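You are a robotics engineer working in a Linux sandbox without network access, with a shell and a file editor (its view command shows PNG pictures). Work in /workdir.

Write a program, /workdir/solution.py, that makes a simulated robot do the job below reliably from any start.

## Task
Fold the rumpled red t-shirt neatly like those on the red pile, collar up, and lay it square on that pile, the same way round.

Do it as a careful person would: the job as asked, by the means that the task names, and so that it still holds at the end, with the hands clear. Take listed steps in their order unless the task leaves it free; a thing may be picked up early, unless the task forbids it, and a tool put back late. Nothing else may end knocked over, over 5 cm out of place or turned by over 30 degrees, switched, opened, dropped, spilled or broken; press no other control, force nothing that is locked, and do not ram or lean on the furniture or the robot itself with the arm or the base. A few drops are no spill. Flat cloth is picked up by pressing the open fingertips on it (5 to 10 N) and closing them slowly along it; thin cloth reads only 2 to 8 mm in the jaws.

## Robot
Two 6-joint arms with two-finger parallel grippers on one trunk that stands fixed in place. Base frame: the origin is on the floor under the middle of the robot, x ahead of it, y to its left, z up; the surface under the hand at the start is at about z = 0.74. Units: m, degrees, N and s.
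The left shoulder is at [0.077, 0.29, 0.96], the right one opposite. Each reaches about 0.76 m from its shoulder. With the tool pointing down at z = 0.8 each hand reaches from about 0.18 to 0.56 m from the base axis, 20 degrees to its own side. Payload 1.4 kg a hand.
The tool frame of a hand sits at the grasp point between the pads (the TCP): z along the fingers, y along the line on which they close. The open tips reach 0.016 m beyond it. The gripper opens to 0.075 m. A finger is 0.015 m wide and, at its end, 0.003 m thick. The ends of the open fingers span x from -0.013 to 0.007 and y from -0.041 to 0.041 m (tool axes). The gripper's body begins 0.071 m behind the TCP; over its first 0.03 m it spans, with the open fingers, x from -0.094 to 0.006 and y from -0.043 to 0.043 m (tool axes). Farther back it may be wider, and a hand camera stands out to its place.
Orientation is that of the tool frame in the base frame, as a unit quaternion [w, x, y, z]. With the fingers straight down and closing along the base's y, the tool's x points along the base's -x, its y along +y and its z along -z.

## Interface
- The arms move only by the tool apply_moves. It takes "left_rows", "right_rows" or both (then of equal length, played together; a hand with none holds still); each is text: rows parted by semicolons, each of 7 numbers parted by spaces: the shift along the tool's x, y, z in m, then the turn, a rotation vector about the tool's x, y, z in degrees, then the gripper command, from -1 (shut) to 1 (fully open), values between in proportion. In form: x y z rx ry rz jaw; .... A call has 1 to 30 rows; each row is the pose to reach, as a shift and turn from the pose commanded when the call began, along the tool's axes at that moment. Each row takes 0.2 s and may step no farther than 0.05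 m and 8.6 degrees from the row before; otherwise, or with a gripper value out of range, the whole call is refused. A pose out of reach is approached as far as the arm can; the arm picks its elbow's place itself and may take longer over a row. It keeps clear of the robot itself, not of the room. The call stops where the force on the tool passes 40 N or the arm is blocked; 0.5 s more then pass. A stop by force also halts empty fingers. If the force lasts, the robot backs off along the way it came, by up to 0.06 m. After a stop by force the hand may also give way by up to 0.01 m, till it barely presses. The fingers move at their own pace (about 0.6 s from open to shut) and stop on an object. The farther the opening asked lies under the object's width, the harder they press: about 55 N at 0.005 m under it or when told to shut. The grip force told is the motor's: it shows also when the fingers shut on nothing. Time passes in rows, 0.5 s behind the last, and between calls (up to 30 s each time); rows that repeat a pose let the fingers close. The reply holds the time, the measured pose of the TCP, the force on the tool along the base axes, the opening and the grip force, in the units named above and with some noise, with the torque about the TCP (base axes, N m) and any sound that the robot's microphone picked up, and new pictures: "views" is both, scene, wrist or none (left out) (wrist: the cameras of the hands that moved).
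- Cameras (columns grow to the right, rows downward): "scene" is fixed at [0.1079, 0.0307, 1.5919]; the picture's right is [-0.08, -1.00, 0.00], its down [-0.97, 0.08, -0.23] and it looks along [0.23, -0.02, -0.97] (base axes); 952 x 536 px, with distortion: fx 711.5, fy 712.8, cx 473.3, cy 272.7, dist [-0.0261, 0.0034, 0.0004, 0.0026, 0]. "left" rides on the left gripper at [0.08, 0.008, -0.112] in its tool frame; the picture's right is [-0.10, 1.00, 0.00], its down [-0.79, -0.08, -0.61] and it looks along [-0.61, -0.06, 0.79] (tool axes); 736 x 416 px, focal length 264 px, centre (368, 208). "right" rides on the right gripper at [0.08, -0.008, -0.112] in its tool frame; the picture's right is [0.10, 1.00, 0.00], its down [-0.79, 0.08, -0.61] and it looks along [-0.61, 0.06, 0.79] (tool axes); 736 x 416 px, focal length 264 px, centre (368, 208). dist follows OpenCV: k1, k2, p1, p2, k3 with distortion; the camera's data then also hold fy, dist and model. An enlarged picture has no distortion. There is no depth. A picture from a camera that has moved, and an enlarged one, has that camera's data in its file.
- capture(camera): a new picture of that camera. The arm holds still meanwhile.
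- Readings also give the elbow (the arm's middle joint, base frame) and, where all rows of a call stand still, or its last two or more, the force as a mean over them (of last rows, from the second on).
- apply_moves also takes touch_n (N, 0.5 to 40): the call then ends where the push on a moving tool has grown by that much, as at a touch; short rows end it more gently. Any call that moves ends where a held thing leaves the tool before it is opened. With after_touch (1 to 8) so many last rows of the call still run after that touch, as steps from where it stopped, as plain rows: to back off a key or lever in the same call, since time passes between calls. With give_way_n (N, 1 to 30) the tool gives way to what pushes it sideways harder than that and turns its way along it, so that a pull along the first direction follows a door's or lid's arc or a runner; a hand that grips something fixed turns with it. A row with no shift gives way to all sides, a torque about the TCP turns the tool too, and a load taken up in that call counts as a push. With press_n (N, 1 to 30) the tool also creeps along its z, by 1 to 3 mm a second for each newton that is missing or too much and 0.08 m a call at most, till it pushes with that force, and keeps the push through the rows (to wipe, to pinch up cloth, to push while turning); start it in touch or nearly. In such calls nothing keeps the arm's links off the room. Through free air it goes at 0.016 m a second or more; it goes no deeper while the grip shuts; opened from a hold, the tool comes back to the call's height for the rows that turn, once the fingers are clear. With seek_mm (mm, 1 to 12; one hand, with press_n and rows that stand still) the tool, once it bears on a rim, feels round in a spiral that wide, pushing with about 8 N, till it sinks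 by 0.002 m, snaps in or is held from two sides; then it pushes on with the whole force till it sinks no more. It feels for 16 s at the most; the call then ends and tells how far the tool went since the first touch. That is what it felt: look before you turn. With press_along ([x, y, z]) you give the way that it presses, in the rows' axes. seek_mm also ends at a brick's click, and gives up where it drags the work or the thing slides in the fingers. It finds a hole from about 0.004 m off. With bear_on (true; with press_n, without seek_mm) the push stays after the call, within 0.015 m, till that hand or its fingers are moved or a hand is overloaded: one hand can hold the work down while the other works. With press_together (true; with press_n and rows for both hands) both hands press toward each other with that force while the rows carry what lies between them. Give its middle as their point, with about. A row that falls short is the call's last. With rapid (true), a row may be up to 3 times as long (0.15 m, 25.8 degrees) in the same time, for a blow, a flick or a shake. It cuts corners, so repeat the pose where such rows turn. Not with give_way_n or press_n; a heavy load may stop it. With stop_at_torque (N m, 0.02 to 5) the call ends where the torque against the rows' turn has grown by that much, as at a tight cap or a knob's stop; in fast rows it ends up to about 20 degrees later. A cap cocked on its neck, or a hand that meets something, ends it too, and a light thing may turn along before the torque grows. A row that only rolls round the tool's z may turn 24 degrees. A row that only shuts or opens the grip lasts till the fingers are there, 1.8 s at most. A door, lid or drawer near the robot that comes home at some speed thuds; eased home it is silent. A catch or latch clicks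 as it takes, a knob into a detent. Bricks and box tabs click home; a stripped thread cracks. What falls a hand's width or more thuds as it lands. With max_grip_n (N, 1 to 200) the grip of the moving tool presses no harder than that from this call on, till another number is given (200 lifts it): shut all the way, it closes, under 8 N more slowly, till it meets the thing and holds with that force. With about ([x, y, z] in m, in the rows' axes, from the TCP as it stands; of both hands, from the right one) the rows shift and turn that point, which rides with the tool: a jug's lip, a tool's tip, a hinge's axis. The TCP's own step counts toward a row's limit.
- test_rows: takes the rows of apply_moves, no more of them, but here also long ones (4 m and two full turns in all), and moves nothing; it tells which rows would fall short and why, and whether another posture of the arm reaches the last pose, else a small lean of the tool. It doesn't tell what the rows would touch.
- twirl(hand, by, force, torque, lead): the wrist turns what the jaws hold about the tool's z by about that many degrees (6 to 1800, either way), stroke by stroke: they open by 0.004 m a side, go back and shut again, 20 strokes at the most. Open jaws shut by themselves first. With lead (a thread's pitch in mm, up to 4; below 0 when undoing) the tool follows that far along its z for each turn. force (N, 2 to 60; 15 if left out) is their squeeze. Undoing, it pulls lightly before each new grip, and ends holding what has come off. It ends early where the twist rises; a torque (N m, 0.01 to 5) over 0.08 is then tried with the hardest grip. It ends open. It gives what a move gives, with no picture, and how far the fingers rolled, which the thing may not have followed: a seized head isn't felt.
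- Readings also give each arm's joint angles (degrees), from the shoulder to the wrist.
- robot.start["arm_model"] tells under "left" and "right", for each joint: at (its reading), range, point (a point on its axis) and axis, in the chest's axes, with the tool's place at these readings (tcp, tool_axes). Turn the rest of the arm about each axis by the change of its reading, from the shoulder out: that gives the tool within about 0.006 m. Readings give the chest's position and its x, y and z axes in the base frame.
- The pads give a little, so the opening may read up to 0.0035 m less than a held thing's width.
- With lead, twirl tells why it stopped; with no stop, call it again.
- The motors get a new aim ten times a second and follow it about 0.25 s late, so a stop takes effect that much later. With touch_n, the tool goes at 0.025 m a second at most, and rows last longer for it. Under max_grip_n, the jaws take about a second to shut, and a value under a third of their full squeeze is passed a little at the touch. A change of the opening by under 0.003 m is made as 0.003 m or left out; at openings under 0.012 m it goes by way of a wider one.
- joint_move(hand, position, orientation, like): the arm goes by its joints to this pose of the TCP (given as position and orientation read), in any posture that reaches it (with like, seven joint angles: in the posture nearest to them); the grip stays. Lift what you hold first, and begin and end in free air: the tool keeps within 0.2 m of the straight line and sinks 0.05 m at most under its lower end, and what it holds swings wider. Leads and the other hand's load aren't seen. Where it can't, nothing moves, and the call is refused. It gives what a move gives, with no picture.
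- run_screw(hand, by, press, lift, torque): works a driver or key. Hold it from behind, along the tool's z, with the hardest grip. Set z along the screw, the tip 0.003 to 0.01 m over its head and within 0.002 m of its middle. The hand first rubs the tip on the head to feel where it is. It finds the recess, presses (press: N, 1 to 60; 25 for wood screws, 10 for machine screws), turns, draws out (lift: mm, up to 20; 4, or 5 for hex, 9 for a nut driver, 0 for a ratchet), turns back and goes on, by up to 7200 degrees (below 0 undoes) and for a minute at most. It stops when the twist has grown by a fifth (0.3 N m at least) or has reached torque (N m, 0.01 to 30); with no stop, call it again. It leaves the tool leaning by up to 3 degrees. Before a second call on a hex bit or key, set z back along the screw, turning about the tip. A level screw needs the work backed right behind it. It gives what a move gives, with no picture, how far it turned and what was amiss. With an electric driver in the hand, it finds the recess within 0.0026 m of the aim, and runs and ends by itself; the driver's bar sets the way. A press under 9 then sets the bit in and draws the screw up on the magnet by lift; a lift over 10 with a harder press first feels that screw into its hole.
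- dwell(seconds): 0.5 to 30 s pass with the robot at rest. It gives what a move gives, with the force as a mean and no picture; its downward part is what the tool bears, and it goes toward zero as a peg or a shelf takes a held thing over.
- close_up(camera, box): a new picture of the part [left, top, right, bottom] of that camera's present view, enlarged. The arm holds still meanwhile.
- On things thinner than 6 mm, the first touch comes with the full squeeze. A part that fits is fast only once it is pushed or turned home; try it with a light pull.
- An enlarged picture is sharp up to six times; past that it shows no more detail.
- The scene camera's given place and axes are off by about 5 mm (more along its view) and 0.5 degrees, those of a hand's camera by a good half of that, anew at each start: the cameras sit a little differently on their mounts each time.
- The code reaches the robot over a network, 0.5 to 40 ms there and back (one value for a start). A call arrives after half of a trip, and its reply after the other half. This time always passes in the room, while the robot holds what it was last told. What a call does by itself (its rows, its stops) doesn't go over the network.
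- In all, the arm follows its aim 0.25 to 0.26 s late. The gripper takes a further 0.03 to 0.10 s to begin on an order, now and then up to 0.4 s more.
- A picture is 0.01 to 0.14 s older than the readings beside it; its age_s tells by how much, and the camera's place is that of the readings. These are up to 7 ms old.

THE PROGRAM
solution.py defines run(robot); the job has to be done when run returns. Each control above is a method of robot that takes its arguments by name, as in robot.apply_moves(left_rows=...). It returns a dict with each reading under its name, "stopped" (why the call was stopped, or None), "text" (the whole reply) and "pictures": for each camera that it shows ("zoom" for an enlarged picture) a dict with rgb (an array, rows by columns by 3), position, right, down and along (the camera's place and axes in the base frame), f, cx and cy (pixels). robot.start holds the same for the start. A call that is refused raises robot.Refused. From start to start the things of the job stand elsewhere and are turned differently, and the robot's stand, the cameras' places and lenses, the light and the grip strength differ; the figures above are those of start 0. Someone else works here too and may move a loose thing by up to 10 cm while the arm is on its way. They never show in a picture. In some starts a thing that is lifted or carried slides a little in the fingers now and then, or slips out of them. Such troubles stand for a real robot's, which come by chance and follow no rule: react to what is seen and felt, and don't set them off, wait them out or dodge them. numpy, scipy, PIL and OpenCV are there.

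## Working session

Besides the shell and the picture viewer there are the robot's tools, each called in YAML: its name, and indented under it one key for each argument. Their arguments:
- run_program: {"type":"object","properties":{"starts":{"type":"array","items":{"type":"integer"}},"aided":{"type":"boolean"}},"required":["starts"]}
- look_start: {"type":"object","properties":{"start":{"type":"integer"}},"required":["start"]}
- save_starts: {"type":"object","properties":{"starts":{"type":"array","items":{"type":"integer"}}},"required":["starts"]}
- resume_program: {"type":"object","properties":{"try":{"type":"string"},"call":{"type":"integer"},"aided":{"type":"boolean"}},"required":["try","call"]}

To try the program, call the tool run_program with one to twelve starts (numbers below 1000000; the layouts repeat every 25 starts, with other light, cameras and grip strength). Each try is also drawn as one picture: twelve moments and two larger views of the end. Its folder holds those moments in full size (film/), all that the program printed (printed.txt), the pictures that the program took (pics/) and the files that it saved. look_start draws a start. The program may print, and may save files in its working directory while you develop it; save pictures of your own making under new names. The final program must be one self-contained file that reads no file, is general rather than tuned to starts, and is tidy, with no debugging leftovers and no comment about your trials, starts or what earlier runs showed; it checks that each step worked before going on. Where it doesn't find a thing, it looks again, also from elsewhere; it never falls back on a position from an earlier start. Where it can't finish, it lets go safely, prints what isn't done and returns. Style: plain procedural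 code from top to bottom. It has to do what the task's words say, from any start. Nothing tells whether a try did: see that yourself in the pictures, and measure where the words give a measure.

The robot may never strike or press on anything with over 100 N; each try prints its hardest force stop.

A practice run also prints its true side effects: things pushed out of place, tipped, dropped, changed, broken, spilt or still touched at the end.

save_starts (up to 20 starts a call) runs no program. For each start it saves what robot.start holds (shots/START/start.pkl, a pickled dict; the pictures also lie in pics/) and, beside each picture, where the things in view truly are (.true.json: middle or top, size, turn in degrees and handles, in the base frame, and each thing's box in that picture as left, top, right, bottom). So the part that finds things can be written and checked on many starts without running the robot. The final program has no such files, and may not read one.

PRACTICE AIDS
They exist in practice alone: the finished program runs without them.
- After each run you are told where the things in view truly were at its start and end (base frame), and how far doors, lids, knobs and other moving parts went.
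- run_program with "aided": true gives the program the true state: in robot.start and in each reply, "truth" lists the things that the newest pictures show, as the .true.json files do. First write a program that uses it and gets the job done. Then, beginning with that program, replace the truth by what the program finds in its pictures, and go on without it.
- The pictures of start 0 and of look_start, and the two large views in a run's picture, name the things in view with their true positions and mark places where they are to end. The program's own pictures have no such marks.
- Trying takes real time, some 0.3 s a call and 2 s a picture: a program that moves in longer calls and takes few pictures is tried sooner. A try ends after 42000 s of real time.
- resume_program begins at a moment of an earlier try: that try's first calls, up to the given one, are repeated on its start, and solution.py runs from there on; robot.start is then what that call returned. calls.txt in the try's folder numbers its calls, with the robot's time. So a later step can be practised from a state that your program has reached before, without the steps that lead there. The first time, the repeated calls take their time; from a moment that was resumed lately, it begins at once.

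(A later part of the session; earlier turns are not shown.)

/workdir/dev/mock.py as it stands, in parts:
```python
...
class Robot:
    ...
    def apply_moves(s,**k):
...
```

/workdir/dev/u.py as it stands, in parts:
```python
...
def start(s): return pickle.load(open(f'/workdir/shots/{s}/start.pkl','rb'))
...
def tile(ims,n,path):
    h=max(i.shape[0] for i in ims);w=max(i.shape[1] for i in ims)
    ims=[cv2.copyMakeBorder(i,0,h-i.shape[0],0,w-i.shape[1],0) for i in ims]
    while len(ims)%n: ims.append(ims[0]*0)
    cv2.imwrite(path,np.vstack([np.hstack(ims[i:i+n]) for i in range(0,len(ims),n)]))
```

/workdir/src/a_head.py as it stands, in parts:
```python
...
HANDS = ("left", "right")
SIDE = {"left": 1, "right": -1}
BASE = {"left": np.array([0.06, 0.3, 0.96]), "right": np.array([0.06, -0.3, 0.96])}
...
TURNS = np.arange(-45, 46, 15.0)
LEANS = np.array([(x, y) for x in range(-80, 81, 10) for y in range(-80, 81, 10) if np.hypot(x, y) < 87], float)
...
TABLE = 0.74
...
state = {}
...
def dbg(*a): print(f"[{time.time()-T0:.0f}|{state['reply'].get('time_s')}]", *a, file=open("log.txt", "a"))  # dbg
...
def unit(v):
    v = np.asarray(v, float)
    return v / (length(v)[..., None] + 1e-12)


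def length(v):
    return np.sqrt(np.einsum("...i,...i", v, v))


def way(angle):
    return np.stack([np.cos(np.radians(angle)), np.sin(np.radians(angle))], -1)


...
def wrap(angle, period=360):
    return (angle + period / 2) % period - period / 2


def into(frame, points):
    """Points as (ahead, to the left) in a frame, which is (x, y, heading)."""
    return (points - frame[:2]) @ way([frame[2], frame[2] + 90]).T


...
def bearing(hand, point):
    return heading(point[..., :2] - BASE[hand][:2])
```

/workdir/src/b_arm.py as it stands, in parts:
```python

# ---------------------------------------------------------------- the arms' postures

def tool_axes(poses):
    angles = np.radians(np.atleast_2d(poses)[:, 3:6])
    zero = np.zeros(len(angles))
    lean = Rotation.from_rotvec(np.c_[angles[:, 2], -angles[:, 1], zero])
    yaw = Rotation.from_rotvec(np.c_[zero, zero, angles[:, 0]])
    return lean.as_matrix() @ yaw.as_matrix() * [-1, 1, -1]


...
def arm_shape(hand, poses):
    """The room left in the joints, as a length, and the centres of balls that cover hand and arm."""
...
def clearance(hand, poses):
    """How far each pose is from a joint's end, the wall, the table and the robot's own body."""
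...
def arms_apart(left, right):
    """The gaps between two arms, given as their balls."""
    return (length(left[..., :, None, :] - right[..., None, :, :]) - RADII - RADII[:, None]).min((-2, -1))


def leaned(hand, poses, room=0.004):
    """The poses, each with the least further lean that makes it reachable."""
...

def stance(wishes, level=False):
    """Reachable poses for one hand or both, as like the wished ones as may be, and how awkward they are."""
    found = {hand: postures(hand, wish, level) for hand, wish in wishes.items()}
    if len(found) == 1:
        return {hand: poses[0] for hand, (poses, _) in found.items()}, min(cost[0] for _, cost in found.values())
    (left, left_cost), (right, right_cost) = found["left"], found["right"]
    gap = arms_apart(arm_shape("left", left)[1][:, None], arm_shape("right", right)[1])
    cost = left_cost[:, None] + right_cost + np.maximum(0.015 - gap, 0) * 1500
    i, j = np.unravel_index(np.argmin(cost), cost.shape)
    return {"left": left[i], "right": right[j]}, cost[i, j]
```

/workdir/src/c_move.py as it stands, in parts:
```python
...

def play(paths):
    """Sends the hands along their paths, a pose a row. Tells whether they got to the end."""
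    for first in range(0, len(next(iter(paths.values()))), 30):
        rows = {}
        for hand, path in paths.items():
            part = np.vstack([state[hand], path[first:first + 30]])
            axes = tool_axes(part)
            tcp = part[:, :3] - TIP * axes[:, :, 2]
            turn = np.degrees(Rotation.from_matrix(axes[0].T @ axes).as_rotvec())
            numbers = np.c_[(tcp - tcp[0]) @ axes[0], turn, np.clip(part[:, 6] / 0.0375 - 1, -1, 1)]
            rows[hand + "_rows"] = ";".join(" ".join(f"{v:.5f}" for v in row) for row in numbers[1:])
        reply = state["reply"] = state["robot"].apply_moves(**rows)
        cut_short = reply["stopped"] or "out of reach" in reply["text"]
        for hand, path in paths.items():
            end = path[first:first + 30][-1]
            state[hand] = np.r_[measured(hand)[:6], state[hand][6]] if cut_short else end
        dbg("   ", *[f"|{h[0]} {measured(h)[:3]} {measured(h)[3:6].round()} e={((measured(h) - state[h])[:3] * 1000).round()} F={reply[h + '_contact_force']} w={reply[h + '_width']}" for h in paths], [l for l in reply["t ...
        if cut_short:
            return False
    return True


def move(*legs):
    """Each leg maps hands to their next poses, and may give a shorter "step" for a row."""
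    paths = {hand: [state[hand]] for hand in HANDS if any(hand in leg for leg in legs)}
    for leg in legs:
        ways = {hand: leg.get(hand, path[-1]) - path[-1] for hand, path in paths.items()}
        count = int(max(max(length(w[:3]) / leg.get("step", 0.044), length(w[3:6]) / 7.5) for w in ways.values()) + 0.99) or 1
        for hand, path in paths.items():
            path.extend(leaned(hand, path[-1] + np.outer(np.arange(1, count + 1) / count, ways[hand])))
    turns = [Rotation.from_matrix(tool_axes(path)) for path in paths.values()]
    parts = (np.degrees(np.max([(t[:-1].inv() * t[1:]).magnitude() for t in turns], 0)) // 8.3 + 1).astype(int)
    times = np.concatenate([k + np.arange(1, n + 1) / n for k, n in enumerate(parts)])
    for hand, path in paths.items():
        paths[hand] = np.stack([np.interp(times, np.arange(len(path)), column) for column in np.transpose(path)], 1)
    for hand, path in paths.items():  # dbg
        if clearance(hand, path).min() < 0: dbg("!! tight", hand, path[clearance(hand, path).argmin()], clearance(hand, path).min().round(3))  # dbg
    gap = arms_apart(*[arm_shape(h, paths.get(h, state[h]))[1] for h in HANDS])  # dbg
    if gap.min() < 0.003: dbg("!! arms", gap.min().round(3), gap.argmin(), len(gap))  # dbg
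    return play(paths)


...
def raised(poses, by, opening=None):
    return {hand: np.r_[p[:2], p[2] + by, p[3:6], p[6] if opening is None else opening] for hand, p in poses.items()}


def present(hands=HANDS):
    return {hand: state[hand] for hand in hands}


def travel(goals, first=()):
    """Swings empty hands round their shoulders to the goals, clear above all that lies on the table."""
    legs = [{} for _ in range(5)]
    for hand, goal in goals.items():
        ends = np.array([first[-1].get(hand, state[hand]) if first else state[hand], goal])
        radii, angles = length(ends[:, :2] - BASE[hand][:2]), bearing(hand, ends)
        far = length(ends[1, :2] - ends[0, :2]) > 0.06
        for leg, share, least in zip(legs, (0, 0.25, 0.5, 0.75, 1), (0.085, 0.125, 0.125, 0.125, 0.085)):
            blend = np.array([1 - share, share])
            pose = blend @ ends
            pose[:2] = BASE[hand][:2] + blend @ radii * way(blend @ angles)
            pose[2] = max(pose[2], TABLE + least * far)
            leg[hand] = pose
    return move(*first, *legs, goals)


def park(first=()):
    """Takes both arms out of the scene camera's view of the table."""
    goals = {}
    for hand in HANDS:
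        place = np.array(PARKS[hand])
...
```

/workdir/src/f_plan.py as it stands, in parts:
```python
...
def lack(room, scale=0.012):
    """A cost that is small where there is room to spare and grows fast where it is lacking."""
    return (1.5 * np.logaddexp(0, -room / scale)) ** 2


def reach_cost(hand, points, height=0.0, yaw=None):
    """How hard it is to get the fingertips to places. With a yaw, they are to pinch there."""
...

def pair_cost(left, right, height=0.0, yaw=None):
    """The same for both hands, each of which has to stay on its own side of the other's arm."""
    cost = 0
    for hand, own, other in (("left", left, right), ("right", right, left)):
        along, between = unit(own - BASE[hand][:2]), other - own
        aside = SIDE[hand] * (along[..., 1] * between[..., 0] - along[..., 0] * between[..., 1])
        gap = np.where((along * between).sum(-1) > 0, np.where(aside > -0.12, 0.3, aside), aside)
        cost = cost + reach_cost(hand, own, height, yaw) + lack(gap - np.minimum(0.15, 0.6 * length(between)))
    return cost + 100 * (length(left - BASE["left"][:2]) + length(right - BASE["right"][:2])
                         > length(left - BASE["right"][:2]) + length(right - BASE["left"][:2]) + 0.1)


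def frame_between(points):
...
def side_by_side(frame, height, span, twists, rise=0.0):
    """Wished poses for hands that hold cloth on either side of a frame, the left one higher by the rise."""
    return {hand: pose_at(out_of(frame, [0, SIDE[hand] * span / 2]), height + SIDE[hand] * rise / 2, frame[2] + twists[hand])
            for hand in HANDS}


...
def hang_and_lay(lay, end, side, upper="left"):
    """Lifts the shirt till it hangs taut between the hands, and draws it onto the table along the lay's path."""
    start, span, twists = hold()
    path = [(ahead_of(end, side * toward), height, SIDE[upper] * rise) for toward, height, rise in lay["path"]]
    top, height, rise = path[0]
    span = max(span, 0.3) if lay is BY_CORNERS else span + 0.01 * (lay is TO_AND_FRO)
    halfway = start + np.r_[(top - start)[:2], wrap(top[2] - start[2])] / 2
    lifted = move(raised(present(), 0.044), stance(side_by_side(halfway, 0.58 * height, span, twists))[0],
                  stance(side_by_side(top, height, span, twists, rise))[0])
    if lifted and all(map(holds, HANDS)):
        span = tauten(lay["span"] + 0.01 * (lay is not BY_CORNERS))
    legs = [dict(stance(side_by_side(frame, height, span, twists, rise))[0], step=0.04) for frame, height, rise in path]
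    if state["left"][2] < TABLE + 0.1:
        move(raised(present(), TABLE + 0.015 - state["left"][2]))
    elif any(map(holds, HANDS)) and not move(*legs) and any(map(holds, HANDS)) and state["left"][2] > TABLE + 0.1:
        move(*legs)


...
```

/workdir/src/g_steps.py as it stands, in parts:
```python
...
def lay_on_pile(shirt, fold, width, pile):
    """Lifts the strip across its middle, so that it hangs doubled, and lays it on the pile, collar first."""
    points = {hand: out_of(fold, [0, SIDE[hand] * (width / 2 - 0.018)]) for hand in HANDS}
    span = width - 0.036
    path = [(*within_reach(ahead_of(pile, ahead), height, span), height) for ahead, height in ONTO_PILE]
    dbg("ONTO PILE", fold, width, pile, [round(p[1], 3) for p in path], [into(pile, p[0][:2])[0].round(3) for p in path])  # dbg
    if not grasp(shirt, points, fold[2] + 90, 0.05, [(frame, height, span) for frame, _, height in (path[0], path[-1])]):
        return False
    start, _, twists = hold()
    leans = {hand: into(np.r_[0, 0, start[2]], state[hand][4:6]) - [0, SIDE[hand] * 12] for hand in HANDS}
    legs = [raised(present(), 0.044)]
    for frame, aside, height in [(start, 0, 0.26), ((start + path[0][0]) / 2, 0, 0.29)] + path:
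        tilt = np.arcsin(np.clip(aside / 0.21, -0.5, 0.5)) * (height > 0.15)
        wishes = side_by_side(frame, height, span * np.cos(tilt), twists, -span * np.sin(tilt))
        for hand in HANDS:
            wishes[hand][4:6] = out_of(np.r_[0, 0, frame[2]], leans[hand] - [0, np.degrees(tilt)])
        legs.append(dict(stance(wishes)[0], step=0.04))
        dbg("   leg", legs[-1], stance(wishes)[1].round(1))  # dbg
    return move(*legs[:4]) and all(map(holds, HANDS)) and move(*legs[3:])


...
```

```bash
    park([raised(shut, by, 0.028) for by in (0.003, 0.006, 0.05) if shut])
''')
open('/workdir/src/c_move.py','w').write(s)
E
cat > dev/build.sh <<'E'
#!/bin/bash
cd /workdir; cat src/?_*.py > solution.py
E
chmod +x dev/build.sh; dev/build.sh
cat > dev/mock.py <<'E'
"""mock robot: kinematic, with flat textures for the cloth. usage: mock.py start [v]"""
import sys,os,json,time; sys.path.insert(0,'/workdir/dev'); sys.path.insert(0,'/workdir')
import numpy as np, cv2, u
from scipy.spatial.transform import Rotation as Rot
import solution as S
def tex(f,z,frame,seed):
    p=u.load(f); rgb=S.from_above(p,p['rgb'],z); L=np.log(cv2.GaussianBlur(rgb.astype(np.float32),(0,0),.6)+4)
    R=L[...,0]-L[...,1]-.55*(L[...,1]-L[...,2])
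    m=[m for m in S.patches(R>0.2,0.01) if S.value_at(m,np.array(seed))][0]
    return np.dstack([rgb,m.astype(np.uint8)*255]),np.array(frame,float)
R='/workdir/runs/'
TEX=dict(heap=tex('/workdir/shots/0/pics/000_scene.png',0.01,(0.372,0.009,0),(0.37,0)),
 pile=tex('/workdir/shots/19/pics/000_scene.png',0.042,(0.658,0.028,46),(0.658,0.026)),
 pulled=tex(R+'022_start125/pics/015_scene.png',0.006,(0.39,0.17,0),(0.4,0.05)),
 U=tex(R+'022_start125/pics/015_scene.png',0.006,(0.26,0.02,0),(0.4,0.05)),
 A=tex(R+'022_start125/pics/027_scene.png',0.006,(0.572,0.1,0),(0.4,0.05)),
 flat=tex(R+'022_start125/pics/036_scene.png',0.006,(0.212,0.1,0),(0.4,0.05)),
 strip=tex(R+'030_start100/pics/051_scene.png',0.006,(0.48,0.026,-35),(0.42,0.06)))
class Robot:
    Refused=ValueError
    def __init__(s,n):
        st=u.start(n); s.start=st; s.t=0; s.calls=0; s.rng=np.random.default_rng(n)
        s.P={h:[np.array(st[h+'_position']),Rot.from_quat(np.roll(st[h+'_orientation'],-1)).as_matrix()] for h in S.HANDS}; s.w={h:0.075 for h in S.HANDS}
        s.mount={h:((st['pictures'][h]['position']-s.P[h][0])@s.P[h][1],S.camera_axes(st['pictures'][h])@s.P[h][1]) for h in S.HANDS}
        T=[t for c in ('scene','right','left') for t in json.load(open(f'/workdir/shots/{n%25}/pics/000_{c}.true.json'))['things']]
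        p=max((t for t in T if t['name'].startswith('folded')),key=lambda t:t['centre'][2]); h=[t for t in T if t['name']=='red t-shirt'][0]
        s.pile=np.r_[p['centre'][:2],p['yaw']+90]; s.table=np.r_[S.out_of(np.r_[s.pile[:2],round(s.pile[2]/45)*45],(0.057,0.297)),round(s.pile[2]/45)*45]
        h0=[t for t in json.load(open('/workdir/shots/0/pics/000_scene.true.json'))['things'] if t['name']=='red t-shirt'][0]
        a=lambda h:S.heading(np.array(h['own_corners'][3])-h['own_corners'][2])
        s.heap=np.r_[h['centre'][:2],S.wrap(a(h)-a(h0))]; s.cloth=('heap',s.heap,(1,1)); s.err={h:Rot.from_rotvec(s.rng.normal(0,0.04,3)).as_matrix() for h in S.HANDS}; s.off=np.r_[s.rng.normal(0,0.008,2),0]
    def rep(s):
        r=dict(time_s=round(s.t,1),stopped=None,text='',pictures={})
        for h in S.HANDS:
            r.update({h+'_position':list(s.P[h][0]),h+'_orientation':list(np.roll(Rot.from_matrix(s.P[h][1]).as_quat(),1)),h+'_width':max(s.w[h],0.003*(s.tip(h)[2]<2)),h+'_contact_force':[0,0,12]})
        return r
    def tip(s,h): return s.P[h][0]+S.TIP*s.P[h][1][:,2]
    def apply_moves(s,**k):
        rows={h:[np.array(x.split(),float) for x in k[h+'_rows'].split(';')] for h in S.HANDS if h+'_rows' in k}; P0=dict(s.P); n=len(next(iter(rows.values())))
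        for i in range(n):
            both=all(w<1e-3 for w in s.w.values())
            for h in rows:
                v=rows[h][i]; p,A=P0[h]; new=[p+A@v[:3],A@Rot.from_rotvec(np.radians(v[3:6])).as_matrix()]
                assert np.linalg.norm(new[0]-s.P[h][0])<0.05 and np.degrees(Rot.from_matrix(new[1].T@s.P[h][1]).magnitude())<8.6,(new,s.P[h])
                s.P[h]=new; s.w[h]=(v[6]+1)*0.0375
            fr=S.frame_between({h:s.tip(h) for h in S.HANDS})
            if s.cloth[0]=='heap' and s.w['right']<1e-3 and s.tip('right')[2]<0.75: s.cloth=('pulled',s.heap,(1,1))
            if both and s.tip('left')[2]>0.85: s.last=fr
            if both and s.tip('left')[2]<0.745 and s.cloth[0]=='flat': s.up=1 if S.into(s.cloth[1],s.tip('left')[:2])[0]>0.2 else -1
            if both and s.w['left']>1e-3:
                side=np.sign(S.into(fr,s.last[:2])[0]); nx=dict(pulled='U',U='A',A='flat',flat='strip',strip='pile',pile='pile')[s.cloth[0]]
                s.cloth=(nx,fr,(-side,s.up) if nx=='strip' else (1,1))
                if nx=='pile': s.cloth=(nx,S.ahead_of(fr,0.093),(1,1)); print('   landed',S.into(s.pile,s.cloth[1][:2]),round(fr[2]-s.pile[2],1))
        s.t+=0.2*n+0.5; s.calls+=1; return s.rep()
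    def capture(s,camera,**k):
        t0=time.process_time(); p=dict(s.start['pictures'][camera]); pos=p['position']+s.off; A=S.camera_axes(p)
        if camera!='scene':
            q,M=s.P[camera]; p['position']=q+M@s.mount[camera][0]; A=s.mount[camera][1]@M.T; p['right'],p['down'],p['along']=A
            pos=q+s.err[camera]@(p['position']-q); A=A@s.err[camera].T
        else: p['dist']=np.zeros(5); p['fy']=p['f']
        H,W=p['rgb'].shape[:2]; v,c=np.indices((H,W)); d=np.dstack([(c-p['cx'])/p['f'],(v-p['cy'])/p['f'],np.ones((H,W))])@A
        at=lambda z: pos[:2]+d[...,:2]*(pos[2]-S.TABLE-z)/np.maximum(-d[...,2:],1e-3)
        im=np.where((S.inside(s.table,S.TABLE_SIZE,at(0))>0)[...,None],np.uint8([185,175,150]),np.uint8([130,120,105]))
        for (name,fr,mir),z in ((('pile',s.pile,(1,1)),0.042),(s.cloth,0.06 if s.cloth[0]=='pile' else 0.006)):
            T,f0=TEX[name]; g=((S.out_of(f0,S.into(fr,at(z))*mir)-S.GRID[0,0])/S.CELL).astype(np.float32)
            w=cv2.remap(T,g[...,1],g[...,0],cv2.INTER_LINEAR); im=np.where(w[...,3:]>128,w[...,:3],im)
        p['rgb']=im; r=s.rep(); r['pictures']={camera:p}; s.pics.append(cv2.resize(im[...,::-1],(368,208))); s.rt+=time.process_time()-t0; return r
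    def close_up(s,**k): pass
for n in map(int,sys.argv[1].split(',')):
    os.makedirs(f'/tmp/dry_start{n}',exist_ok=True); os.chdir(f'/tmp/dry_start{n}'); open('log.txt','w'); S.state.clear(); S.keep=lambda *a,**k:0
    r=Robot(n); r.pics=[]; r.rt=0; t=time.process_time(); print('== start',n,'pile',r.pile,'heap',r.heap,'off',r.off)
    try: S.run(r)
    finally:
        print('   sim',round(r.t,1),'calls',r.calls,'cpu',round(time.process_time()-t-r.rt,1),flush=True); u.tile(r.pics,5,'/workdir/pics/a.png')
        os.system("grep -E '!!|plan|SHAKE|search|filled|ONTO|stance' log.txt|cut -c1-200" if len(sys.argv)<3 else "cut -c1-240 log.txt")
E
python3 dev/mock.py 0 v
```

```text
== start 0 pile [ 0.333 -0.297  1.   ] heap [0.372 0.009 0.   ] off [0.01  0.008 0.   ]
   landed [-0.002  0.002] 1.6
   sim 168.7 calls 53 cpu 3.0
[0|4.1]     |l [0.2  0.56 0.96] [-0. -0. -0.] e=[-0.  0. -0.] F=[0, 0, 12] w=0.034999875 |r [ 0.14 -0.58  0.96] [-4. -0.  0.] e=[0. 0. 0.] F=[0, 0, 12] w=0.034999875 
[1|4.1] pile [ 0.322 -0.303  2.586] table [ 0.378 -0.006  0.086] [-0.057 -0.296]
[1|4.1] OPEN HEAP 169.00457795651087 [ 0.283 -0.056]
[1|4.1] stance {'right': array([56.,  0.,  0.])} [(5, 5), (0, 0)]
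[1|8.2]     |r [ 0.283 -0.056  0.8  ] [56. -0.  0.] e=[ 0. -0.  0.] F=[0, 0, 12] w=0.03 
[1|8.2] register right offset [ 0.009  0.007 -0.   ] [ 0.1 -0.9  0.7] fit 1.0
[1|9.9]     |r [ 0.293 -0.049  0.739] [56. -0.  0.] e=[ 0. -0.  0.] F=[0, 0, 12] w=0.03 
[1|11.0]     |r [ 0.292 -0.05   0.74 ] [56. -0.  0.] e=[ 0. -0.  0.] F=[0, 0, 12] w=0.003 
[1|13.1]     |r [ 0.29  -0.239  0.843] [16. -0.  0.] e=[ 0. -0.  0.] F=[0, 0, 12] w=0.003 
[1|13.1] stance {'left': array([  1., -15.,  -0.])} [(3, 3), (0, 0)]
[1|17.2]     |l [0.222 0.032 0.8  ] [ 1. -0. -0.] e=[-0.  0. -0.] F=[0, 0, 12] w=0.03 
[1|17.2] register left offset [0.01  0.007 0.   ] [-0.1 -0.   1. ] fit 0.96
[1|19.1]     |l [0.224 0.031 0.739] [  1. -15.  -0.] e=[-0.  0. -0.] F=[0, 0, 12] w=0.03 
[1|20.2]     |l [0.222 0.031 0.74 ] [  1. -15.  -0.] e=[-0.  0.  0.] F=[0, 0, 12] w=0.003 
[1|20.2] plan [ 0.246 -0.111 13.999] -> [0.24 0.   0.  ] side 1 cost 2.3
[1|23.7]     |l [0.575 0.157 1.16 ] [-13.  60.  -0.] e=[-0.  0. -0.] F=[0, 0, 12] w=0.003 |r [ 0.575 -0.143  1.12 ] [ 2. 50. 10.] e=[ 0. -0.  0.] F=[0, 0, 12] w=0.003 
[1|24.4]     |l [0.575 0.167 1.161] [-13.  60.  -0.] e=[-0.  0.  0.] F=[0, 0, 12] w=0.003 |r [ 0.575 -0.153  1.119] [ 2. 50. 10.] e=[ 0. -0.  0.] F=[0, 0, 12] w=0.003 
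[1|25.1]     |l [0.575 0.177 1.163] [-13.  60.  -0.] e=[-0.  0.  0.] F=[0, 0, 12] w=0.003 |r [ 0.575 -0.163  1.117] [ 2. 50. 10.] e=[ 0. -0.  0.] F=[0, 0, 12] w=0.003 
[1|25.8]     |l [0.575 0.187 1.164] [-13.  60.  -0.] e=[-0.  0.  0.] F=[0, 0, 12] w=0.003 |r [ 0.575 -0.173  1.116] [ 2. 50. 10.] e=[ 0. -0.  0.] F=[0, 0, 12] w=0.003 
[1|26.5]     |l [0.575 0.197 1.165] [-13.  60.  -0.] e=[-0.  0.  0.] F=[0, 0, 12] w=0.003 |r [ 0.575 -0.182  1.115] [ 2. 50. 10.] e=[ 0. -0.  0.] F=[0, 0, 12] w=0.003 
[1|31.2]     |l [0.25  0.199 0.76 ] [-13.  -0.  -0.] e=[0. 0. 0.] F=[0, 0, 12] w=0.003 |r [ 0.25  -0.184  0.78 ] [2. 0. 0.] e=[ 0. -0.  0.] F=[0, 0, 12] w=0.003 
[1|35.3]     |l [0.2  0.56 0.96] [-8. -0. -0.] e=[-0.  0.  0.] F=[0, 0, 12] w=0.034999875 |r [ 0.14 -0.58  0.96] [-4.  0.  0.] e=[ 0. -0.  0.] F=[0, 0, 12] w=0.034999875 
[2|35.3] strip? [ 0.364 -0.001 67.171] [ 0.362  0.    65.736] widths [0.089 0.132 0.165 0.202 0.229 0.249 0.271 0.327 0.406 0.434 0.418 0.362] ends [-0.216  0.187] neck [0.156 0.006] [2452, 2245]
[2|35.3] flat? [0.153 0.034] [0.092 0.163 0.23  0.264] [0.302 0.316] True
[2|35.3] CUFFS {'left': array([0.219, 0.17 ]), 'right': array([ 0.561, -0.019])} 10.174751306875015
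[2|35.3] plan [ 0.39   0.076 61.064] -> [0.57 0.2  0.  ] side -1 cost 1.3
[2|35.3] stance {'left': array([37., -8., -6.]), 'right': array([37., 24., 18.])} [(2, 1), (44, 43), (5, 3), (47, 45)]
[2|40.4]     |l [0.228 0.177 0.8  ] [37. -0. -0.] e=[-0.  0.  0.] F=[0, 0, 12] w=0.034999875 |r [ 0.57  -0.012  0.8  ] [37. 30. 10.] e=[ 0. -0.  0.] F=[0, 0, 12] w=0.034999875 
[2|40.4] register left offset [0.01  0.007 0.   ] [ 0.1 -0.2  1.3] fit 0.93
[2|40.4] register right offset [ 0.009  0.007 -0.   ] [-0.4 -0.5  0.4] fit 0.99
[2|42.3]     |l [0.23  0.178 0.739] [37. -8. -6.] e=[-0.  0.  0.] F=[0, 0, 12] w=0.034999875 |r [ 0.566 -0.015  0.739] [37. 24. 18.] e=[ 0. -0.  0.] F=[0, 0, 12] w=0.034999875 
[2|43.4]     |l [0.228 0.177 0.74 ] [37. -8. -6.] e=[-0.  0.  0.] F=[0, 0, 12] w=0.003 |r [ 0.565 -0.016  0.74 ] [37. 24. 18.] e=[ 0. -0.  0.] F=[0, 0, 12] w=0.003 
[2|46.5]     |l [0.249 0.401 1.1  ] [-23.  30.  10.] e=[-0.  0.  0.] F=[0, 0, 12] w=0.003 |r [0.249 0.013 1.1  ] [-23.  20.  20.] e=[ 0. -0.  0.] F=[0, 0, 12] w=0.003 
[2|47.2]     |l [0.249 0.411 1.1  ] [-23.  30.  10.] e=[-0.  0.  0.] F=[0, 0, 12] w=0.003 |r [0.249 0.003 1.1  ] [-23.  20.  20.] e=[-0. -0.  0.] F=[0, 0, 12] w=0.003 
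[2|47.9]     |l [0.249 0.421 1.1  ] [-23.  30.  10.] e=[0. 0. 0.] F=[0, 0, 12] w=0.003 |r [ 0.249 -0.007  1.1  ] [-23.  20.  20.] e=[-0. -0.  0.] F=[0, 0, 12] w=0.003 
[2|48.6]     |l [0.249 0.431 1.1  ] [-23.  30.  10.] e=[0. 0. 0.] F=[0, 0, 12] w=0.003 |r [ 0.249 -0.017  1.1  ] [-23.  20.  20.] e=[-0. -0.  0.] F=[0, 0, 12] w=0.003 
[2|52.1]     |l [0.579 0.431 0.76 ] [-23.  30.  -0.] e=[-0.  0.  0.] F=[0, 0, 12] w=0.003 |r [ 0.579 -0.017  0.76 ] [-23.  30.  -0.] e=[-0. -0.  0.] F=[0, 0, 12] w=0.003 
[2|57.8]     |l [0.2  0.56 0.96] [-8.  0. -0.] e=[-0.  0.  0.] F=[0, 0, 12] w=0.034999875 |r [ 0.14 -0.58  0.96] [-23.   0.  -0.] e=[-0. -0.  0.] F=[0, 0, 12] w=0.034999875 
[2|57.8] strip? [0.499 0.198 5.822] [0.499 0.191 0.717] widths [0.31  0.31  0.314 0.316 0.318 0.322 0.37  0.384 0.43  0.428 0.364 0.255] ends [-0.243  0.125] neck None [1982, 1855]
[2|57.8] HEM {'left': array([0.282, 0.331]), 'right': array([0.28 , 0.051])} 0.03488903762422227
[2|57.8] plan [ 0.281  0.191 -0.468] -> [ 0.225  0.14  -7.5  ] side 1 cost 234.0
[3|57.8] stance {'left': array([-0.,  0., -0.]), 'right': array([-0.,  0., -0.])} [(29, 0), (31, 1), (37, 5), (38, 6)]
[3|62.9]     |l [0.292 0.338 0.8  ] [-0.  0. -0.] e=[-0.  0.  0.] F=[0, 0, 12] w=0.045 |r [0.289 0.058 0.8  ] [-0.  0. -0.] e=[-0. -0.  0.] F=[0, 0, 12] w=0.045 
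[3|62.9] register left offset [0.01  0.007 0.   ] [ 0.1 -0.1  1.2] fit 0.98
[3|62.9] register right offset [ 0.01   0.007 -0.   ] [ 0.3 -0.9  0.8] fit 0.98
[3|64.6]     |l [0.292 0.338 0.739] [-0.  0. -0.] e=[-0.  0.  0.] F=[0, 0, 12] w=0.045 |r [0.29  0.058 0.739] [-0.  0. -0.] e=[-0. -0.  0.] F=[0, 0, 12] w=0.045 
[3|65.7]     |l [0.29  0.338 0.74 ] [-0.  0. -0.] e=[-0.  0.  0.] F=[0, 0, 12] w=0.003 |r [0.288 0.058 0.74 ] [-0.  0. -0.] e=[-0. -0.  0.] F=[0, 0, 12] w=0.003 
[3|65.7] !! tight left [ 0.655  0.233  1.18  -7.483 84.905 -1.689  0.   ] -0.017
[3|69.6]     |l [0.655 0.233 1.18 ] [-7. 85. -2.] e=[-0.  0.  0.] F=[0, 0, 12] w=0.003 |r [ 0.618 -0.044  1.18 ] [-7. 60. 40.] e=[-0. -0.  0.] F=[0, 0, 12] w=0.003 
[3|69.6] !! tight left [ 0.656  0.243  1.18  -7.483 84.905 -1.689  0.   ] -0.018
[3|70.3]     |l [0.656 0.243 1.18 ] [-7. 85. -2.] e=[-0.  0.  0.] F=[0, 0, 12] w=0.003 |r [ 0.617 -0.054  1.18 ] [-7. 60. 40.] e=[-0. -0.  0.] F=[0, 0, 12] w=0.003 
[3|70.3] !! tight left [ 0.657  0.252  1.18  -7.483 84.905 -1.689  0.   ] -0.019
[3|71.0]     |l [0.657 0.252 1.18 ] [-7. 85. -2.] e=[-0.  0.  0.] F=[0, 0, 12] w=0.003 |r [ 0.615 -0.064  1.18 ] [-7. 60. 40.] e=[-0. -0.  0.] F=[0, 0, 12] w=0.003 
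[3|71.0] !! tight left [ 0.657  0.252  1.18  -7.483 84.953 -1.19   0.   ] -0.019
[3|76.1]     |l [0.256 0.305 0.752] [ -7. -10.  -0.] e=[-0.  0.  0.] F=[0, 0, 12] w=0.003 |r [ 0.214 -0.011  0.752] [ -7. -10.  -0.] e=[-0. -0.  0.] F=[0, 0, 12] w=0.003 
[3|81.6]     |l [0.2  0.56 0.96] [-7.  0. -0.] e=[-0.  0.  0.] F=[0, 0, 12] w=0.034999875 |r [ 0.14 -0.58  0.96] [-7.  0. -0.] e=[-0. -0.  0.] F=[0, 0, 12] w=0.034999875 
[3|81.6] strip? [ 0.434  0.099 -8.445] [ 0.435  0.103 -9.062] widths [0.309 0.314 0.318 0.324 0.328 0.326 0.326 0.362 0.376 0.383 0.391 0.366] ends [-0.234  0.179] neck [0.154 0.006] [1825, 1475]
[3|81.6] flat? [0.154 0.004] [0.309 0.319 0.327 0.326] [0.4   0.415] True
[3|81.6] SIDES [ 0.435  0.101 -8.144] {'left': array([0.231, 0.219]), 'right': array([0.606, 0.164])} 136.07351208841513
[3|81.6] HEM {'left': array([0.242, 0.269]), 'right': array([ 0.205, -0.011])} 10.387995149786084
[3|81.6] plan [ 0.224  0.129 -7.681] -> [ 0.225  0.14  -7.5  ] side 1 cost 234.0
[3|81.6] stance {'left': array([ -7., -10.,   1.]), 'right': array([ -7., -15.,   2.])} [(29, 0), (35, 4), (64, 32), (69, 36)]
[3|86.5]     |l [0.252 0.276 0.8  ] [-7.  0. -0.] e=[-0.  0.  0.] F=[0, 0, 12] w=0.045 |r [ 0.214 -0.004  0.8  ] [-7.  0. -0.] e=[-0. -0.  0.] F=[0, 0, 12] w=0.045 
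[3|86.5] register left offset [0.01  0.007 0.   ] [ 0.2 -0.1  1.1] fit 0.97
[4|86.5] register right offset [ 0.01   0.007 -0.   ] [ 0.3 -0.9  0.8] fit 0.99
[4|88.4]     |l [0.254 0.276 0.739] [ -7. -10.   1.] e=[-0.  0.  0.] F=[0, 0, 12] w=0.045 |r [ 0.217 -0.005  0.739] [ -7. -15.   2.] e=[-0. -0.  0.] F=[0, 0, 12] w=0.045 
[4|89.5]     |l [0.252 0.276 0.74 ] [ -7. -10.   1.] e=[-0.  0.  0.] F=[0, 0, 12] w=0.003 |r [ 0.215 -0.005  0.74 ] [ -7. -15.   2.] e=[-0. -0.  0.] F=[0, 0, 12] w=0.003 
[4|89.5] !! tight left [ 0.655  0.235  1.18  -7.444 84.91  -1.639  0.   ] -0.017
[4|93.8]     |l [0.655 0.235 1.18 ] [-7. 85. -2.] e=[-0.  0.  0.] F=[0, 0, 12] w=0.003 |r [ 0.618 -0.046  1.18 ] [-7. 60. 40.] e=[-0. -0.  0.] F=[0, 0, 12] w=0.003 
[4|93.8] !! tight left [ 0.656  0.245  1.18  -7.444 84.91  -1.639  0.   ] -0.018
[4|94.5]     |l [0.656 0.245 1.18 ] [-7. 85. -2.] e=[-0.  0.  0.] F=[0, 0, 12] w=0.003 |r [ 0.617 -0.056  1.18 ] [-7. 60. 40.] e=[-0. -0.  0.] F=[0, 0, 12] w=0.003 
[4|94.5] !! tight left [ 0.656  0.245  1.18  -7.444 84.935 -1.39   0.   ] -0.018
[4|99.6]     |l [0.255 0.297 0.752] [ -7. -10.  -0.] e=[-0.  0.  0.] F=[0, 0, 12] w=0.003 |r [ 0.215 -0.004  0.752] [ -7. -10.  -0.] e=[-0. -0.  0.] F=[0, 0, 12] w=0.003 
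[4|105.1]     |l [0.2  0.56 0.96] [-7.  0. -0.] e=[-0.  0.  0.] F=[0, 0, 12] w=0.034999875 |r [ 0.14 -0.58  0.96] [-7.  0. -0.] e=[-0. -0.  0.] F=[0, 0, 12] w=0.034999875 
[4|105.1] strip? [  0.289   0.1   -92.8  ] [  0.289   0.101 -98.573] widths [0.16  0.164 0.17  0.172 0.176 0.18  0.18  0.178 0.178 0.178 0.18  0.176] ends [-0.249  0.182] neck [ 0.156 -0.009] []
[4|109.2]     |r [ 0.318 -0.254  1.033] [104.  40. -10.] e=[-0. -0.  0.] F=[0, 0, 12] w=0.003 
[4|113.3]     |r [ 0.297 -0.297  0.827] [ 3.  0. -0.] e=[-0. -0.  0.] F=[0, 0, 12] w=0.003 
[4|113.3] pile felt [ 0.332 -0.296] [ 0.331 -0.295] 0.001184 False
[4|113.3] ONTO PILE [  0.293   0.147 -92.8  ] 0.18017828798328023 [ 0.321 -0.302  2.586] [np.float64(0.0), np.float64(0.0), np.float64(0.0), np.float64(0.0), np.float64(0.0)] [np.float64(0.115), np.float64(0.11), np.float64(0.027), np.float
[4|113.3] stance {'left': array([ 12., -20.,  -4.]), 'right': array([162., -24.,   8.])} [(17, 12), (11, 6), (68, 66), (37, 35)]
[4|113.3] !! arms -0.025 22 26
[4|119.0]     |l [0.413 0.148 0.8  ] [ 27. -10.  -0.] e=[-0.  0.  0.] F=[0, 0, 12] w=0.049999875000000006 |r [0.193 0.159 0.8  ] [162. -40.  20.] e=[-0. -0.  0.] F=[0, 0, 12] w=0.049999875000000006 
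[4|119.0] register left offset [ 0.01   0.008 -0.   ] [ 0.  -0.1  1.3] fit 0.98
[5|119.0] register right offset [0.01  0.007 0.   ] [ 0.7 -0.1  0.4] fit 1.0
[5|119.0] !! arms -0.004 2 8
[5|121.1]     |l [0.378 0.151 0.739] [ 12. -20.  -4.] e=[-0.  0.  0.] F=[0, 0, 12] w=0.049999875000000006 |r [0.234 0.156 0.739] [162. -24.   8.] e=[-0. -0.  0.] F=[0, 0, 12] w=0.049999875000000006 
[5|122.2]     |l [0.376 0.151 0.74 ] [ 12. -20.  -4.] e=[-0.  0.  0.] F=[0, 0, 12] w=0.003 |r [0.236 0.155 0.74 ] [162. -24.   8.] e=[-0. -0.  0.] F=[0, 0, 12] w=0.003 
[5|122.2]    leg {'left': array([  0.378,   0.151,   1.   ,  12.2  ,   0.   , -20.   ,   0.   ]), 'right': array([  0.234,   0.155,   1.   , 162.2  , -10.   ,  30.   ,   0.   ]), 'step': 0.04} 1.4
[5|122.2]    leg {'left': array([  0.427,  -0.017,   1.03 ,  59.375,   0.   , -30.   ,   0.   ]), 'right': array([  0.326,  -0.12 ,   1.03 , 179.375,  50.   , -30.   ,   0.   ]), 'step': 0.04} 6.4
[5|122.2]    leg {'left': array([  0.443,  -0.217,   1.015,  76.549,  70.   , -30.   ,   0.   ]), 'right': array([   0.449,   -0.362,    1.015, -103.451,   10.   ,  -10.   ,    0.   ]), 'step': 0.04} 5.8
[5|122.2]    leg {'left': array([  0.438,  -0.218,   0.98 ,  76.549,  70.   , -30.   ,   0.   ]), 'right': array([   0.444,   -0.362,    0.98 , -103.451,   10.   ,  -10.   ,    0.   ]), 'step': 0.04} 5.8
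[5|122.2]    leg {'left': array([  0.355,  -0.221,   0.92 ,  76.549,  80.   , -30.   ,   0.   ]), 'right': array([   0.362,   -0.365,    0.92 , -103.451,  -10.   ,  -10.   ,    0.   ]), 'step': 0.04} 6.7
[5|122.2]    leg {'left': array([  0.27 ,  -0.225,   0.835, 151.549, -40.   , -70.   ,   0.   ]), 'right': array([   0.277,   -0.369,    0.835, -103.451,  -10.   ,  -10.   ,    0.   ]), 'step': 0.04} 8.1
[5|122.2]    leg {'left': array([  0.235,  -0.227,   0.8  , 151.549, -40.   , -70.   ,   0.   ]), 'right': array([   0.242,   -0.371,    0.8  , -103.451,  -10.   ,  -10.   ,    0.   ]), 'step': 0.04} 8.1
[5|122.2] !! arms -0.027 33 58
[5|128.7]     |l [ 0.431 -0.073  1.026] [ 64.  20. -30.] e=[-0.  0.  0.] F=[0, 0, 12] w=0.003 |r [ 0.36  -0.188  1.026] [100.  39. -24.] e=[-0. -0.  0.] F=[0, 0, 12] w=0.003 
[5|134.8]     |l [ 0.443 -0.217  1.015] [ 77.  70. -30.] e=[-0.  0.  0.] F=[0, 0, 12] w=0.003 |r [ 0.449 -0.362  1.015] [-103.   10.  -10.] e=[-0. -0.  0.] F=[0, 0, 12] w=0.003 
[5|134.8] !! tight left [  0.311  -0.223   0.876 115.299   9.9   -34.219   0.   ] -0.123
[5|134.8] !! arms -0.019 38 74
[5|141.3]     |l [ 0.316 -0.223  0.881] [111.  25. -50.] e=[-0.  0.  0.] F=[0, 0, 12] w=0.003 |r [ 0.322 -0.367  0.881] [-103.  -10.  -10.] e=[-0. -0.  0.] F=[0, 0, 12] w=0.003 
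[5|147.8]     |l [ 0.293 -0.224  0.858] [-229.   13. -105.] e=[-0.  0.  0.] F=[0, 0, 12] w=0.003 |r [ 0.3   -0.368  0.858] [-103.  -10.  -10.] e=[-0. -0.  0.] F=[0, 0, 12] w=0.003 
[5|151.1]     |l [ 0.235 -0.227  0.8  ] [-208.  -40.  -70.] e=[-0.  0.  0.] F=[0, 0, 12] w=0.003 |r [ 0.242 -0.371  0.8  ] [-103.  -10.  -10.] e=[-0. -0.  0.] F=[0, 0, 12] w=0.003 
[5|151.1] !! tight left [  0.455   0.067   0.885 145.277   4.727 -74.715   0.03 ] -0.122
[5|157.6]     |l [0.475 0.204 0.899] [143. -17. -46.] e=[-0.  0.  0.] F=[0, 0, 12] w=0.031111124999999996 |r [ 0.227 -0.467  0.899] [-103.   -6.   -6.] e=[-0. -0.  0.] F=[0, 0, 12] w=0.031111124999999996 
[5|160.9]     |l [0.2  0.56 0.96] [132.   0.  -0.] e=[-0.  0.  0.] F=[0, 0, 12] w=0.034999875 |r [ 0.14 -0.58  0.96] [-103.    0.   -0.] e=[-0. -0.  0.] F=[0, 0, 12] w=0.034999875 
[5|167.4]     |r [ 0.32  -0.291  1.026] [85. 36. -9.] e=[-0. -0.  0.] F=[0, 0, 12] w=0.0032812500000000007 
[5|168.7]     |r [ 0.318 -0.254  1.033] [104.  40. -10.] e=[-0. -0.  0.] F=[0, 0, 12] w=0.003 
```

```bash
cd /workdir; cat > dev/ed.py <<'E'
def sub(f,*pairs):
    import glob
    f=glob.glob(f'/workdir/src/{f}_*.py')[0]; s=open(f).read()
    for a,b in zip(pairs[::2],pairs[1::2]):
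        assert s.count(a)==1,(f,s.count(a),a); s=s.replace(a,b)
    open(f,'w').write(s)
def fn(name,text):
    "replace function"
    import glob,re
    for f in glob.glob('/workdir/src/?_*.py'):
        s=open(f).read(); m=re.search(rf'^def {name}\(.*?(?=\n+^\S|\n*\Z)',s,re.S|re.M)
        if m:
            open(f,'w').write(s[:m.start()]+text.strip('\n')+s[m.end():] if text else s[:m.start()]+s[m.end():].lstrip('\n')); return
    raise KeyError(name)
E
cat > /tmp/e.py <<'E'
import sys; sys.path.insert(0,'/workdir/dev')
from ed import *
fn('pair_cost','''
def pair_cost(left, right, height=0.0, yaw=None):
    """The same for both hands, each of which has to stay on its own side of the other's arm."""
    cost, crossed = 0, True
    for hand, own, other in (("left", left, right), ("right", right, left)):
        along, between = unit(own - BASE[hand][:2]), other - own
        aside = SIDE[hand] * (along[..., 1] * between[..., 0] - along[..., 0] * between[..., 1])
        beyond = np.maximum((along * between).sum(-1), 0)
        cost = cost + reach_cost(hand, own, height, yaw) + lack(np.hypot(aside, beyond) - np.minimum(0.15, 0.7 * length(between)))
        crossed = crossed & (aside < 0)
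    return cost + 100 * crossed
''')
fn('postures','''
def postures(hand, wish, level, before):
    """Poses at the wished fingertip place, with their costs. Level ones set both fingertips down at once."""
    usual = bearing(hand, wish) if before is None else before[hand][3]
    wish = np.r_[wish[:3], usual + wrap(wish[3] - usual), wish[4:]]
    yaws = wish[3] + TURNS
    leans = np.arange(-35, 41, 5.0)[:, None] * way(yaws)[:, None] if level else np.tile(LEANS, (len(yaws), 1, 1))
    poses = np.tile(wish, (*leans.shape[:2], 1))
    poses[..., 3], poses[..., 4:6] = yaws[:, None], leans
    poses = poses.reshape(-1, 7)
    cost = length((poses - wish)[:, 3:6] / [20, 35, 35]) ** 2 + np.maximum(0.015 - clearance(hand, poses), 0) * 1500
    cost += np.maximum(np.abs(poses[:, 3] - bearing(hand, wish)) - 120, 0)
    if before is not None:
        cost += length((poses - before[hand])[:, 4:6] / 70) ** 2
    best = np.argsort(cost)[:70]
    return poses[best], cost[best]
''')
sub('b','def stance(wishes, level=False):','def stance(wishes, level=False, before=None):','postures(hand, wish, level) for','postures(hand, wish, level, before) for',
'''cost[i, j]
''','''cost[i, j]


def stances(all_wishes):
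    """The legs of a move through these wishes, with postures that follow smoothly on one another."""
    legs = [present()]
    for wishes in all_wishes:
        legs.append(dict(stance(wishes, before=legs[-1])[0], step=0.04))
    return legs[1:]
''')
sub('c','def play(paths):','def play(paths, rapid=False):','apply_moves(**rows)','apply_moves(rapid=rapid, **rows)',
'''    for first in range(0, len(next''','''    for hand, path in paths.items():  # dbg
        if clearance(hand, path).min() < 0: dbg("!! tight", hand, path[clearance(hand, path).argmin()], clearance(hand, path).min().round(3))  # dbg
    if least_gap(paths) < 0.003: dbg("!! arms", least_gap(paths).round(3))  # dbg
    for first in range(0, len(next''')
fn('move','''
def route(legs):
    """Cuts legs into rows. A leg maps hands to their next poses, and may give the "step" of a row."""
    paths = {hand: [state[hand]] for hand in HANDS if any(hand in leg for leg in legs)}
    limits = []
    for leg in legs:
        step = leg.get("step", 0.044)
        turn = 7.5 * max(step / 0.044, 1)
        ways = {hand: leg.get(hand, path[-1]) - path[-1] for hand, path in paths.items()}
        count = int(max(max(length(w[:3]) / step, length(w[3:6]) / turn) for w in ways.values()) + 0.99) or 1
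        limits += [1.1 * turn] * count
        for hand, path in paths.items():
            path.extend(leaned(hand, path[-1] + np.outer(np.arange(1, count + 1) / count, ways[hand])))
    turns = [Rotation.from_matrix(tool_axes(path)) for path in paths.values()]
    parts = (np.degrees(np.max([(t[:-1].inv() * t[1:]).magnitude() for t in turns], 0)) // limits + 1).astype(int)
    times = np.concatenate([k + np.arange(1, n + 1) / n for k, n in enumerate(parts)])
    return {hand: np.stack([np.interp(times, np.arange(len(path)), column) for column in np.transpose(path)], 1)
            for hand, path in paths.items()}


def least_gap(paths):
    return arms_apart(*[arm_shape(hand, paths.get(hand, state[hand]))[1] for hand in HANDS]).min()


def move(*legs):
    return play(route(legs))
''')
fn('travel','''
def travel(goals, first=()):
    """Swings empty hands round their shoulders to the goals, clear above all that lies on the table."""
    legs = [{} for _ in range(4)]
    for hand, goal in goals.items():
        ends = np.array([first[-1].get(hand, state[hand]) if first else state[hand], goal])
        radii, angles = length(ends[:, :2] - BASE[hand][:2]), bearing(hand, ends)
        far = length(ends[1, :2] - ends[0, :2]) > 0.06
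        for leg, share, least in zip(legs, (0, 0.33, 0.67, 1), (0.1, 0.15, 0.15, 0.1)):
            blend = np.array([1 - share, share])
            leg[hand] = blend @ ends
            leg[hand][:3] = *(BASE[hand][:2] + blend @ radii * way(blend @ angles)), max(leg[hand][2], TABLE + least * far)
    found = []
    for order in ([HANDS], [["left"], ["right"]], [["right"], ["left"]])[:2 * len(goals) - 1]:
        swing = [dict({h: leg[h] for h in hands if h in leg}, step=0.075) for hands in order for leg in legs]
        found.append(route([*first, *swing, goals]))
        if least_gap(found[-1]) > 0.003:
            break
    return play(max(found, key=lambda paths: round(least_gap(paths), 3)), rapid=True)
''')
sub('f','''    lifted = move(raised(present(), 0.044), stance(side_by_side(halfway, 0.58 * height, span, twists))[0],
                  stance(side_by_side(top, height, span, twists, rise))[0])
''','''    wishes = [side_by_side(halfway, 0.58 * height, span, twists), side_by_side(top, height, span, twists, rise)]
    lifted = move(raised(present(), 0.044), *stances(wishes))
''','''[dict(stance(side_by_side(frame, height, span, twists, rise))[0], step=0.04) for frame, height, rise in path]''','''stances(side_by_side(frame, height, span, twists, rise) for frame, height, rise in path)''',
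'max(span, 0.3) if','max(span, 0.335) if')
sub('g','''    legs = [raised(present(), 0.044)]
''','''    all_wishes = []
''','''        legs.append(dict(stance(wishes)[0], step=0.04))
        dbg("   leg", legs[-1], stance(wishes)[1].round(1))  # dbg
''','''        all_wishes.append(wishes)
    legs = [raised(present(), 0.044), *stances(all_wishes)]
    for hand in HANDS: dbg("   legs", *[leg[hand][3:6].round().astype(int) for leg in legs])  # dbg
''','[round(p[1], 3) for p in path], [into(pile, p[0][:2])[0].round(3) for p in path]','np.array([into(pile, p[0][:2]) for p in path]).T.ravel()')
E
python3 /tmp/e.py; dev/build.sh; (python3 dev/mock.py 0,1,3,5 > /tmp/o1 2>&1 & python3 dev/mock.py 8,9,12,22,39 >/tmp/o2 2>&1; wait); cat /tmp/o1 /tmp/o2 | sed 's/array//g; s/  */ /g'
```

```text
== start 0 pile [ 0.333 -0.297 1. ] heap [0.372 0.009 0. ] off [0.01 0.008 0. ]
 sim 0 calls 0 cpu 0.0
Traceback (most recent call last):
 File "/workdir/dev/mock.py", line 71, in <module>
 try: S.run(r)
 ~~~~~^^^
 File "/workdir/solution.py", line 1041, in run
 if not survey():
 ~~~~~~^^
 File "/workdir/solution.py", line 612, in survey
 park()
 ~~~~^^
 File "/workdir/solution.py", line 313, in park
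 if goals and not travel(goals, first):
 ~~~~~~^^^^^^^^^^^^^^
 File "/workdir/solution.py", line 302, in travel
 return play(max(found, key=lambda paths: round(least_gap(paths), 3)), rapid=True)
 File "/workdir/solution.py", line 234, in play
 reply = state["reply"] = state["robot"].apply_moves(rapid=rapid, **rows)
 ~~~~~~~~~~~~~~~~~~~~~~~~~~^^^^^^^^^^^^^^^^^^^^^
 File "/workdir/dev/mock.py", line 43, in apply_moves
 assert np.linalg.norm(new[0]-s.P[h][0])<0.05 and np.degrees(Rot.from_matrix(new[1].T@s.P[h][1]).magnitude())<8.6,(new,s.P[h])
 ^^^^^^^^^^^^^^^^^^^^^^^^^^^^^^^^^^^^^^^^^^^^^^^^^^^^^^^^^^^^^^^^^^^^^^^^^^^^^^^^^^^^^^^^^^^^^^^^^^^^^^^^^
AssertionError: ([([0.322, 0.186, 0.973]), ([[-1. , 0.004, 0.002],
 [ 0.004, 1. , -0.005],
 [-0.002, -0.005, -1. ]])], [([0.305, 0.135, 0.973]), ([[-1. , 0.004, 0.002],
 [ 0.004, 1. , -0.006],
 [-0.002, -0.006, -1. ]])])

During handling of the above exception, another exception occurred:

Traceback (most recent call last):
 File "/workdir/dev/mock.py", line 73, in <module>
 print(' sim',round(r.t,1),'calls',r.calls,'cpu',round(time.process_time()-t-r.rt,1),flush=True); u.tile(r.pics,5,'/workdir/pics/a.png')
 ~~~~~~^^^^^^^^^^^^^^^^^^^^^^^^^^^^^^^^
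 File "/workdir/dev/u.py", line 28, in tile
 h=max(i.shape[0] for i in ims);w=max(i.shape[1] for i in ims)
ValueError: max() iterable argument is empty
== start 8 pile [ 0.433 -0.497 1. ] heap [ 0.408 -0.215 -34.133] off [-0.008 0.007 0. ]
 sim 0 calls 0 cpu 0.0
Traceback (most recent call last):
 File "/workdir/dev/mock.py", line 71, in <module>
 try: S.run(r)
 ~~~~~^^^
 File "/workdir/solution.py", line 1041, in run
 if not survey():
 ~~~~~~^^
 File "/workdir/solution.py", line 612, in survey
 park()
 ~~~~^^
 File "/workdir/solution.py", line 313, in park
 if goals and not travel(goals, first):
 ~~~~~~^^^^^^^^^^^^^^
 File "/workdir/solution.py", line 302, in travel
 return play(max(found, key=lambda paths: round(least_gap(paths), 3)), rapid=True)
 File "/workdir/solution.py", line 234, in play
 reply = state["reply"] = state["robot"].apply_moves(rapid=rapid, **rows)
 ~~~~~~~~~~~~~~~~~~~~~~~~~~^^^^^^^^^^^^^^^^^^^^^
 File "/workdir/dev/mock.py", line 43, in apply_moves
 assert np.linalg.norm(new[0]-s.P[h][0])<0.05 and np.degrees(Rot.from_matrix(new[1].T@s.P[h][1]).magnitude())<8.6,(new,s.P[h])
 ^^^^^^^^^^^^^^^^^^^^^^^^^^^^^^^^^^^^^^^^^^^^^^^^^^^^^^^^^^^^^^^^^^^^^^^^^^^^^^^^^^^^^^^^^^^^^^^^^^^^^^^^^
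AssertionError: ([([0.304, 0.032, 0.973]), ([[-1. , 0.002, -0.002],
 [ 0.002, 1. , -0.004],
 [ 0.002, -0.004, -1. ]])], [([ 0.272, -0.021, 0.973]), ([[-1. , 0.002, -0.002],
 [ 0.002, 1. , -0.004],
 [ 0.002, -0.004, -1. ]])])

During handling of the above exception, another exception occurred:

Traceback (most recent call last):
 File "/workdir/dev/mock.py", line 73, in <module>
 print(' sim',round(r.t,1),'calls',r.calls,'cpu',round(time.process_time()-t-r.rt,1),flush=True); u.tile(r.pics,5,'/workdir/pics/a.png')
 ~~~~~~^^^^^^^^^^^^^^^^^^^^^^^^^^^^^^^^
 File "/workdir/dev/u.py", line 28, in tile
 h=max(i.shape[0] for i in ims);w=max(i.shape[1] for i in ims)
ValueError: max() iterable argument is empty
```

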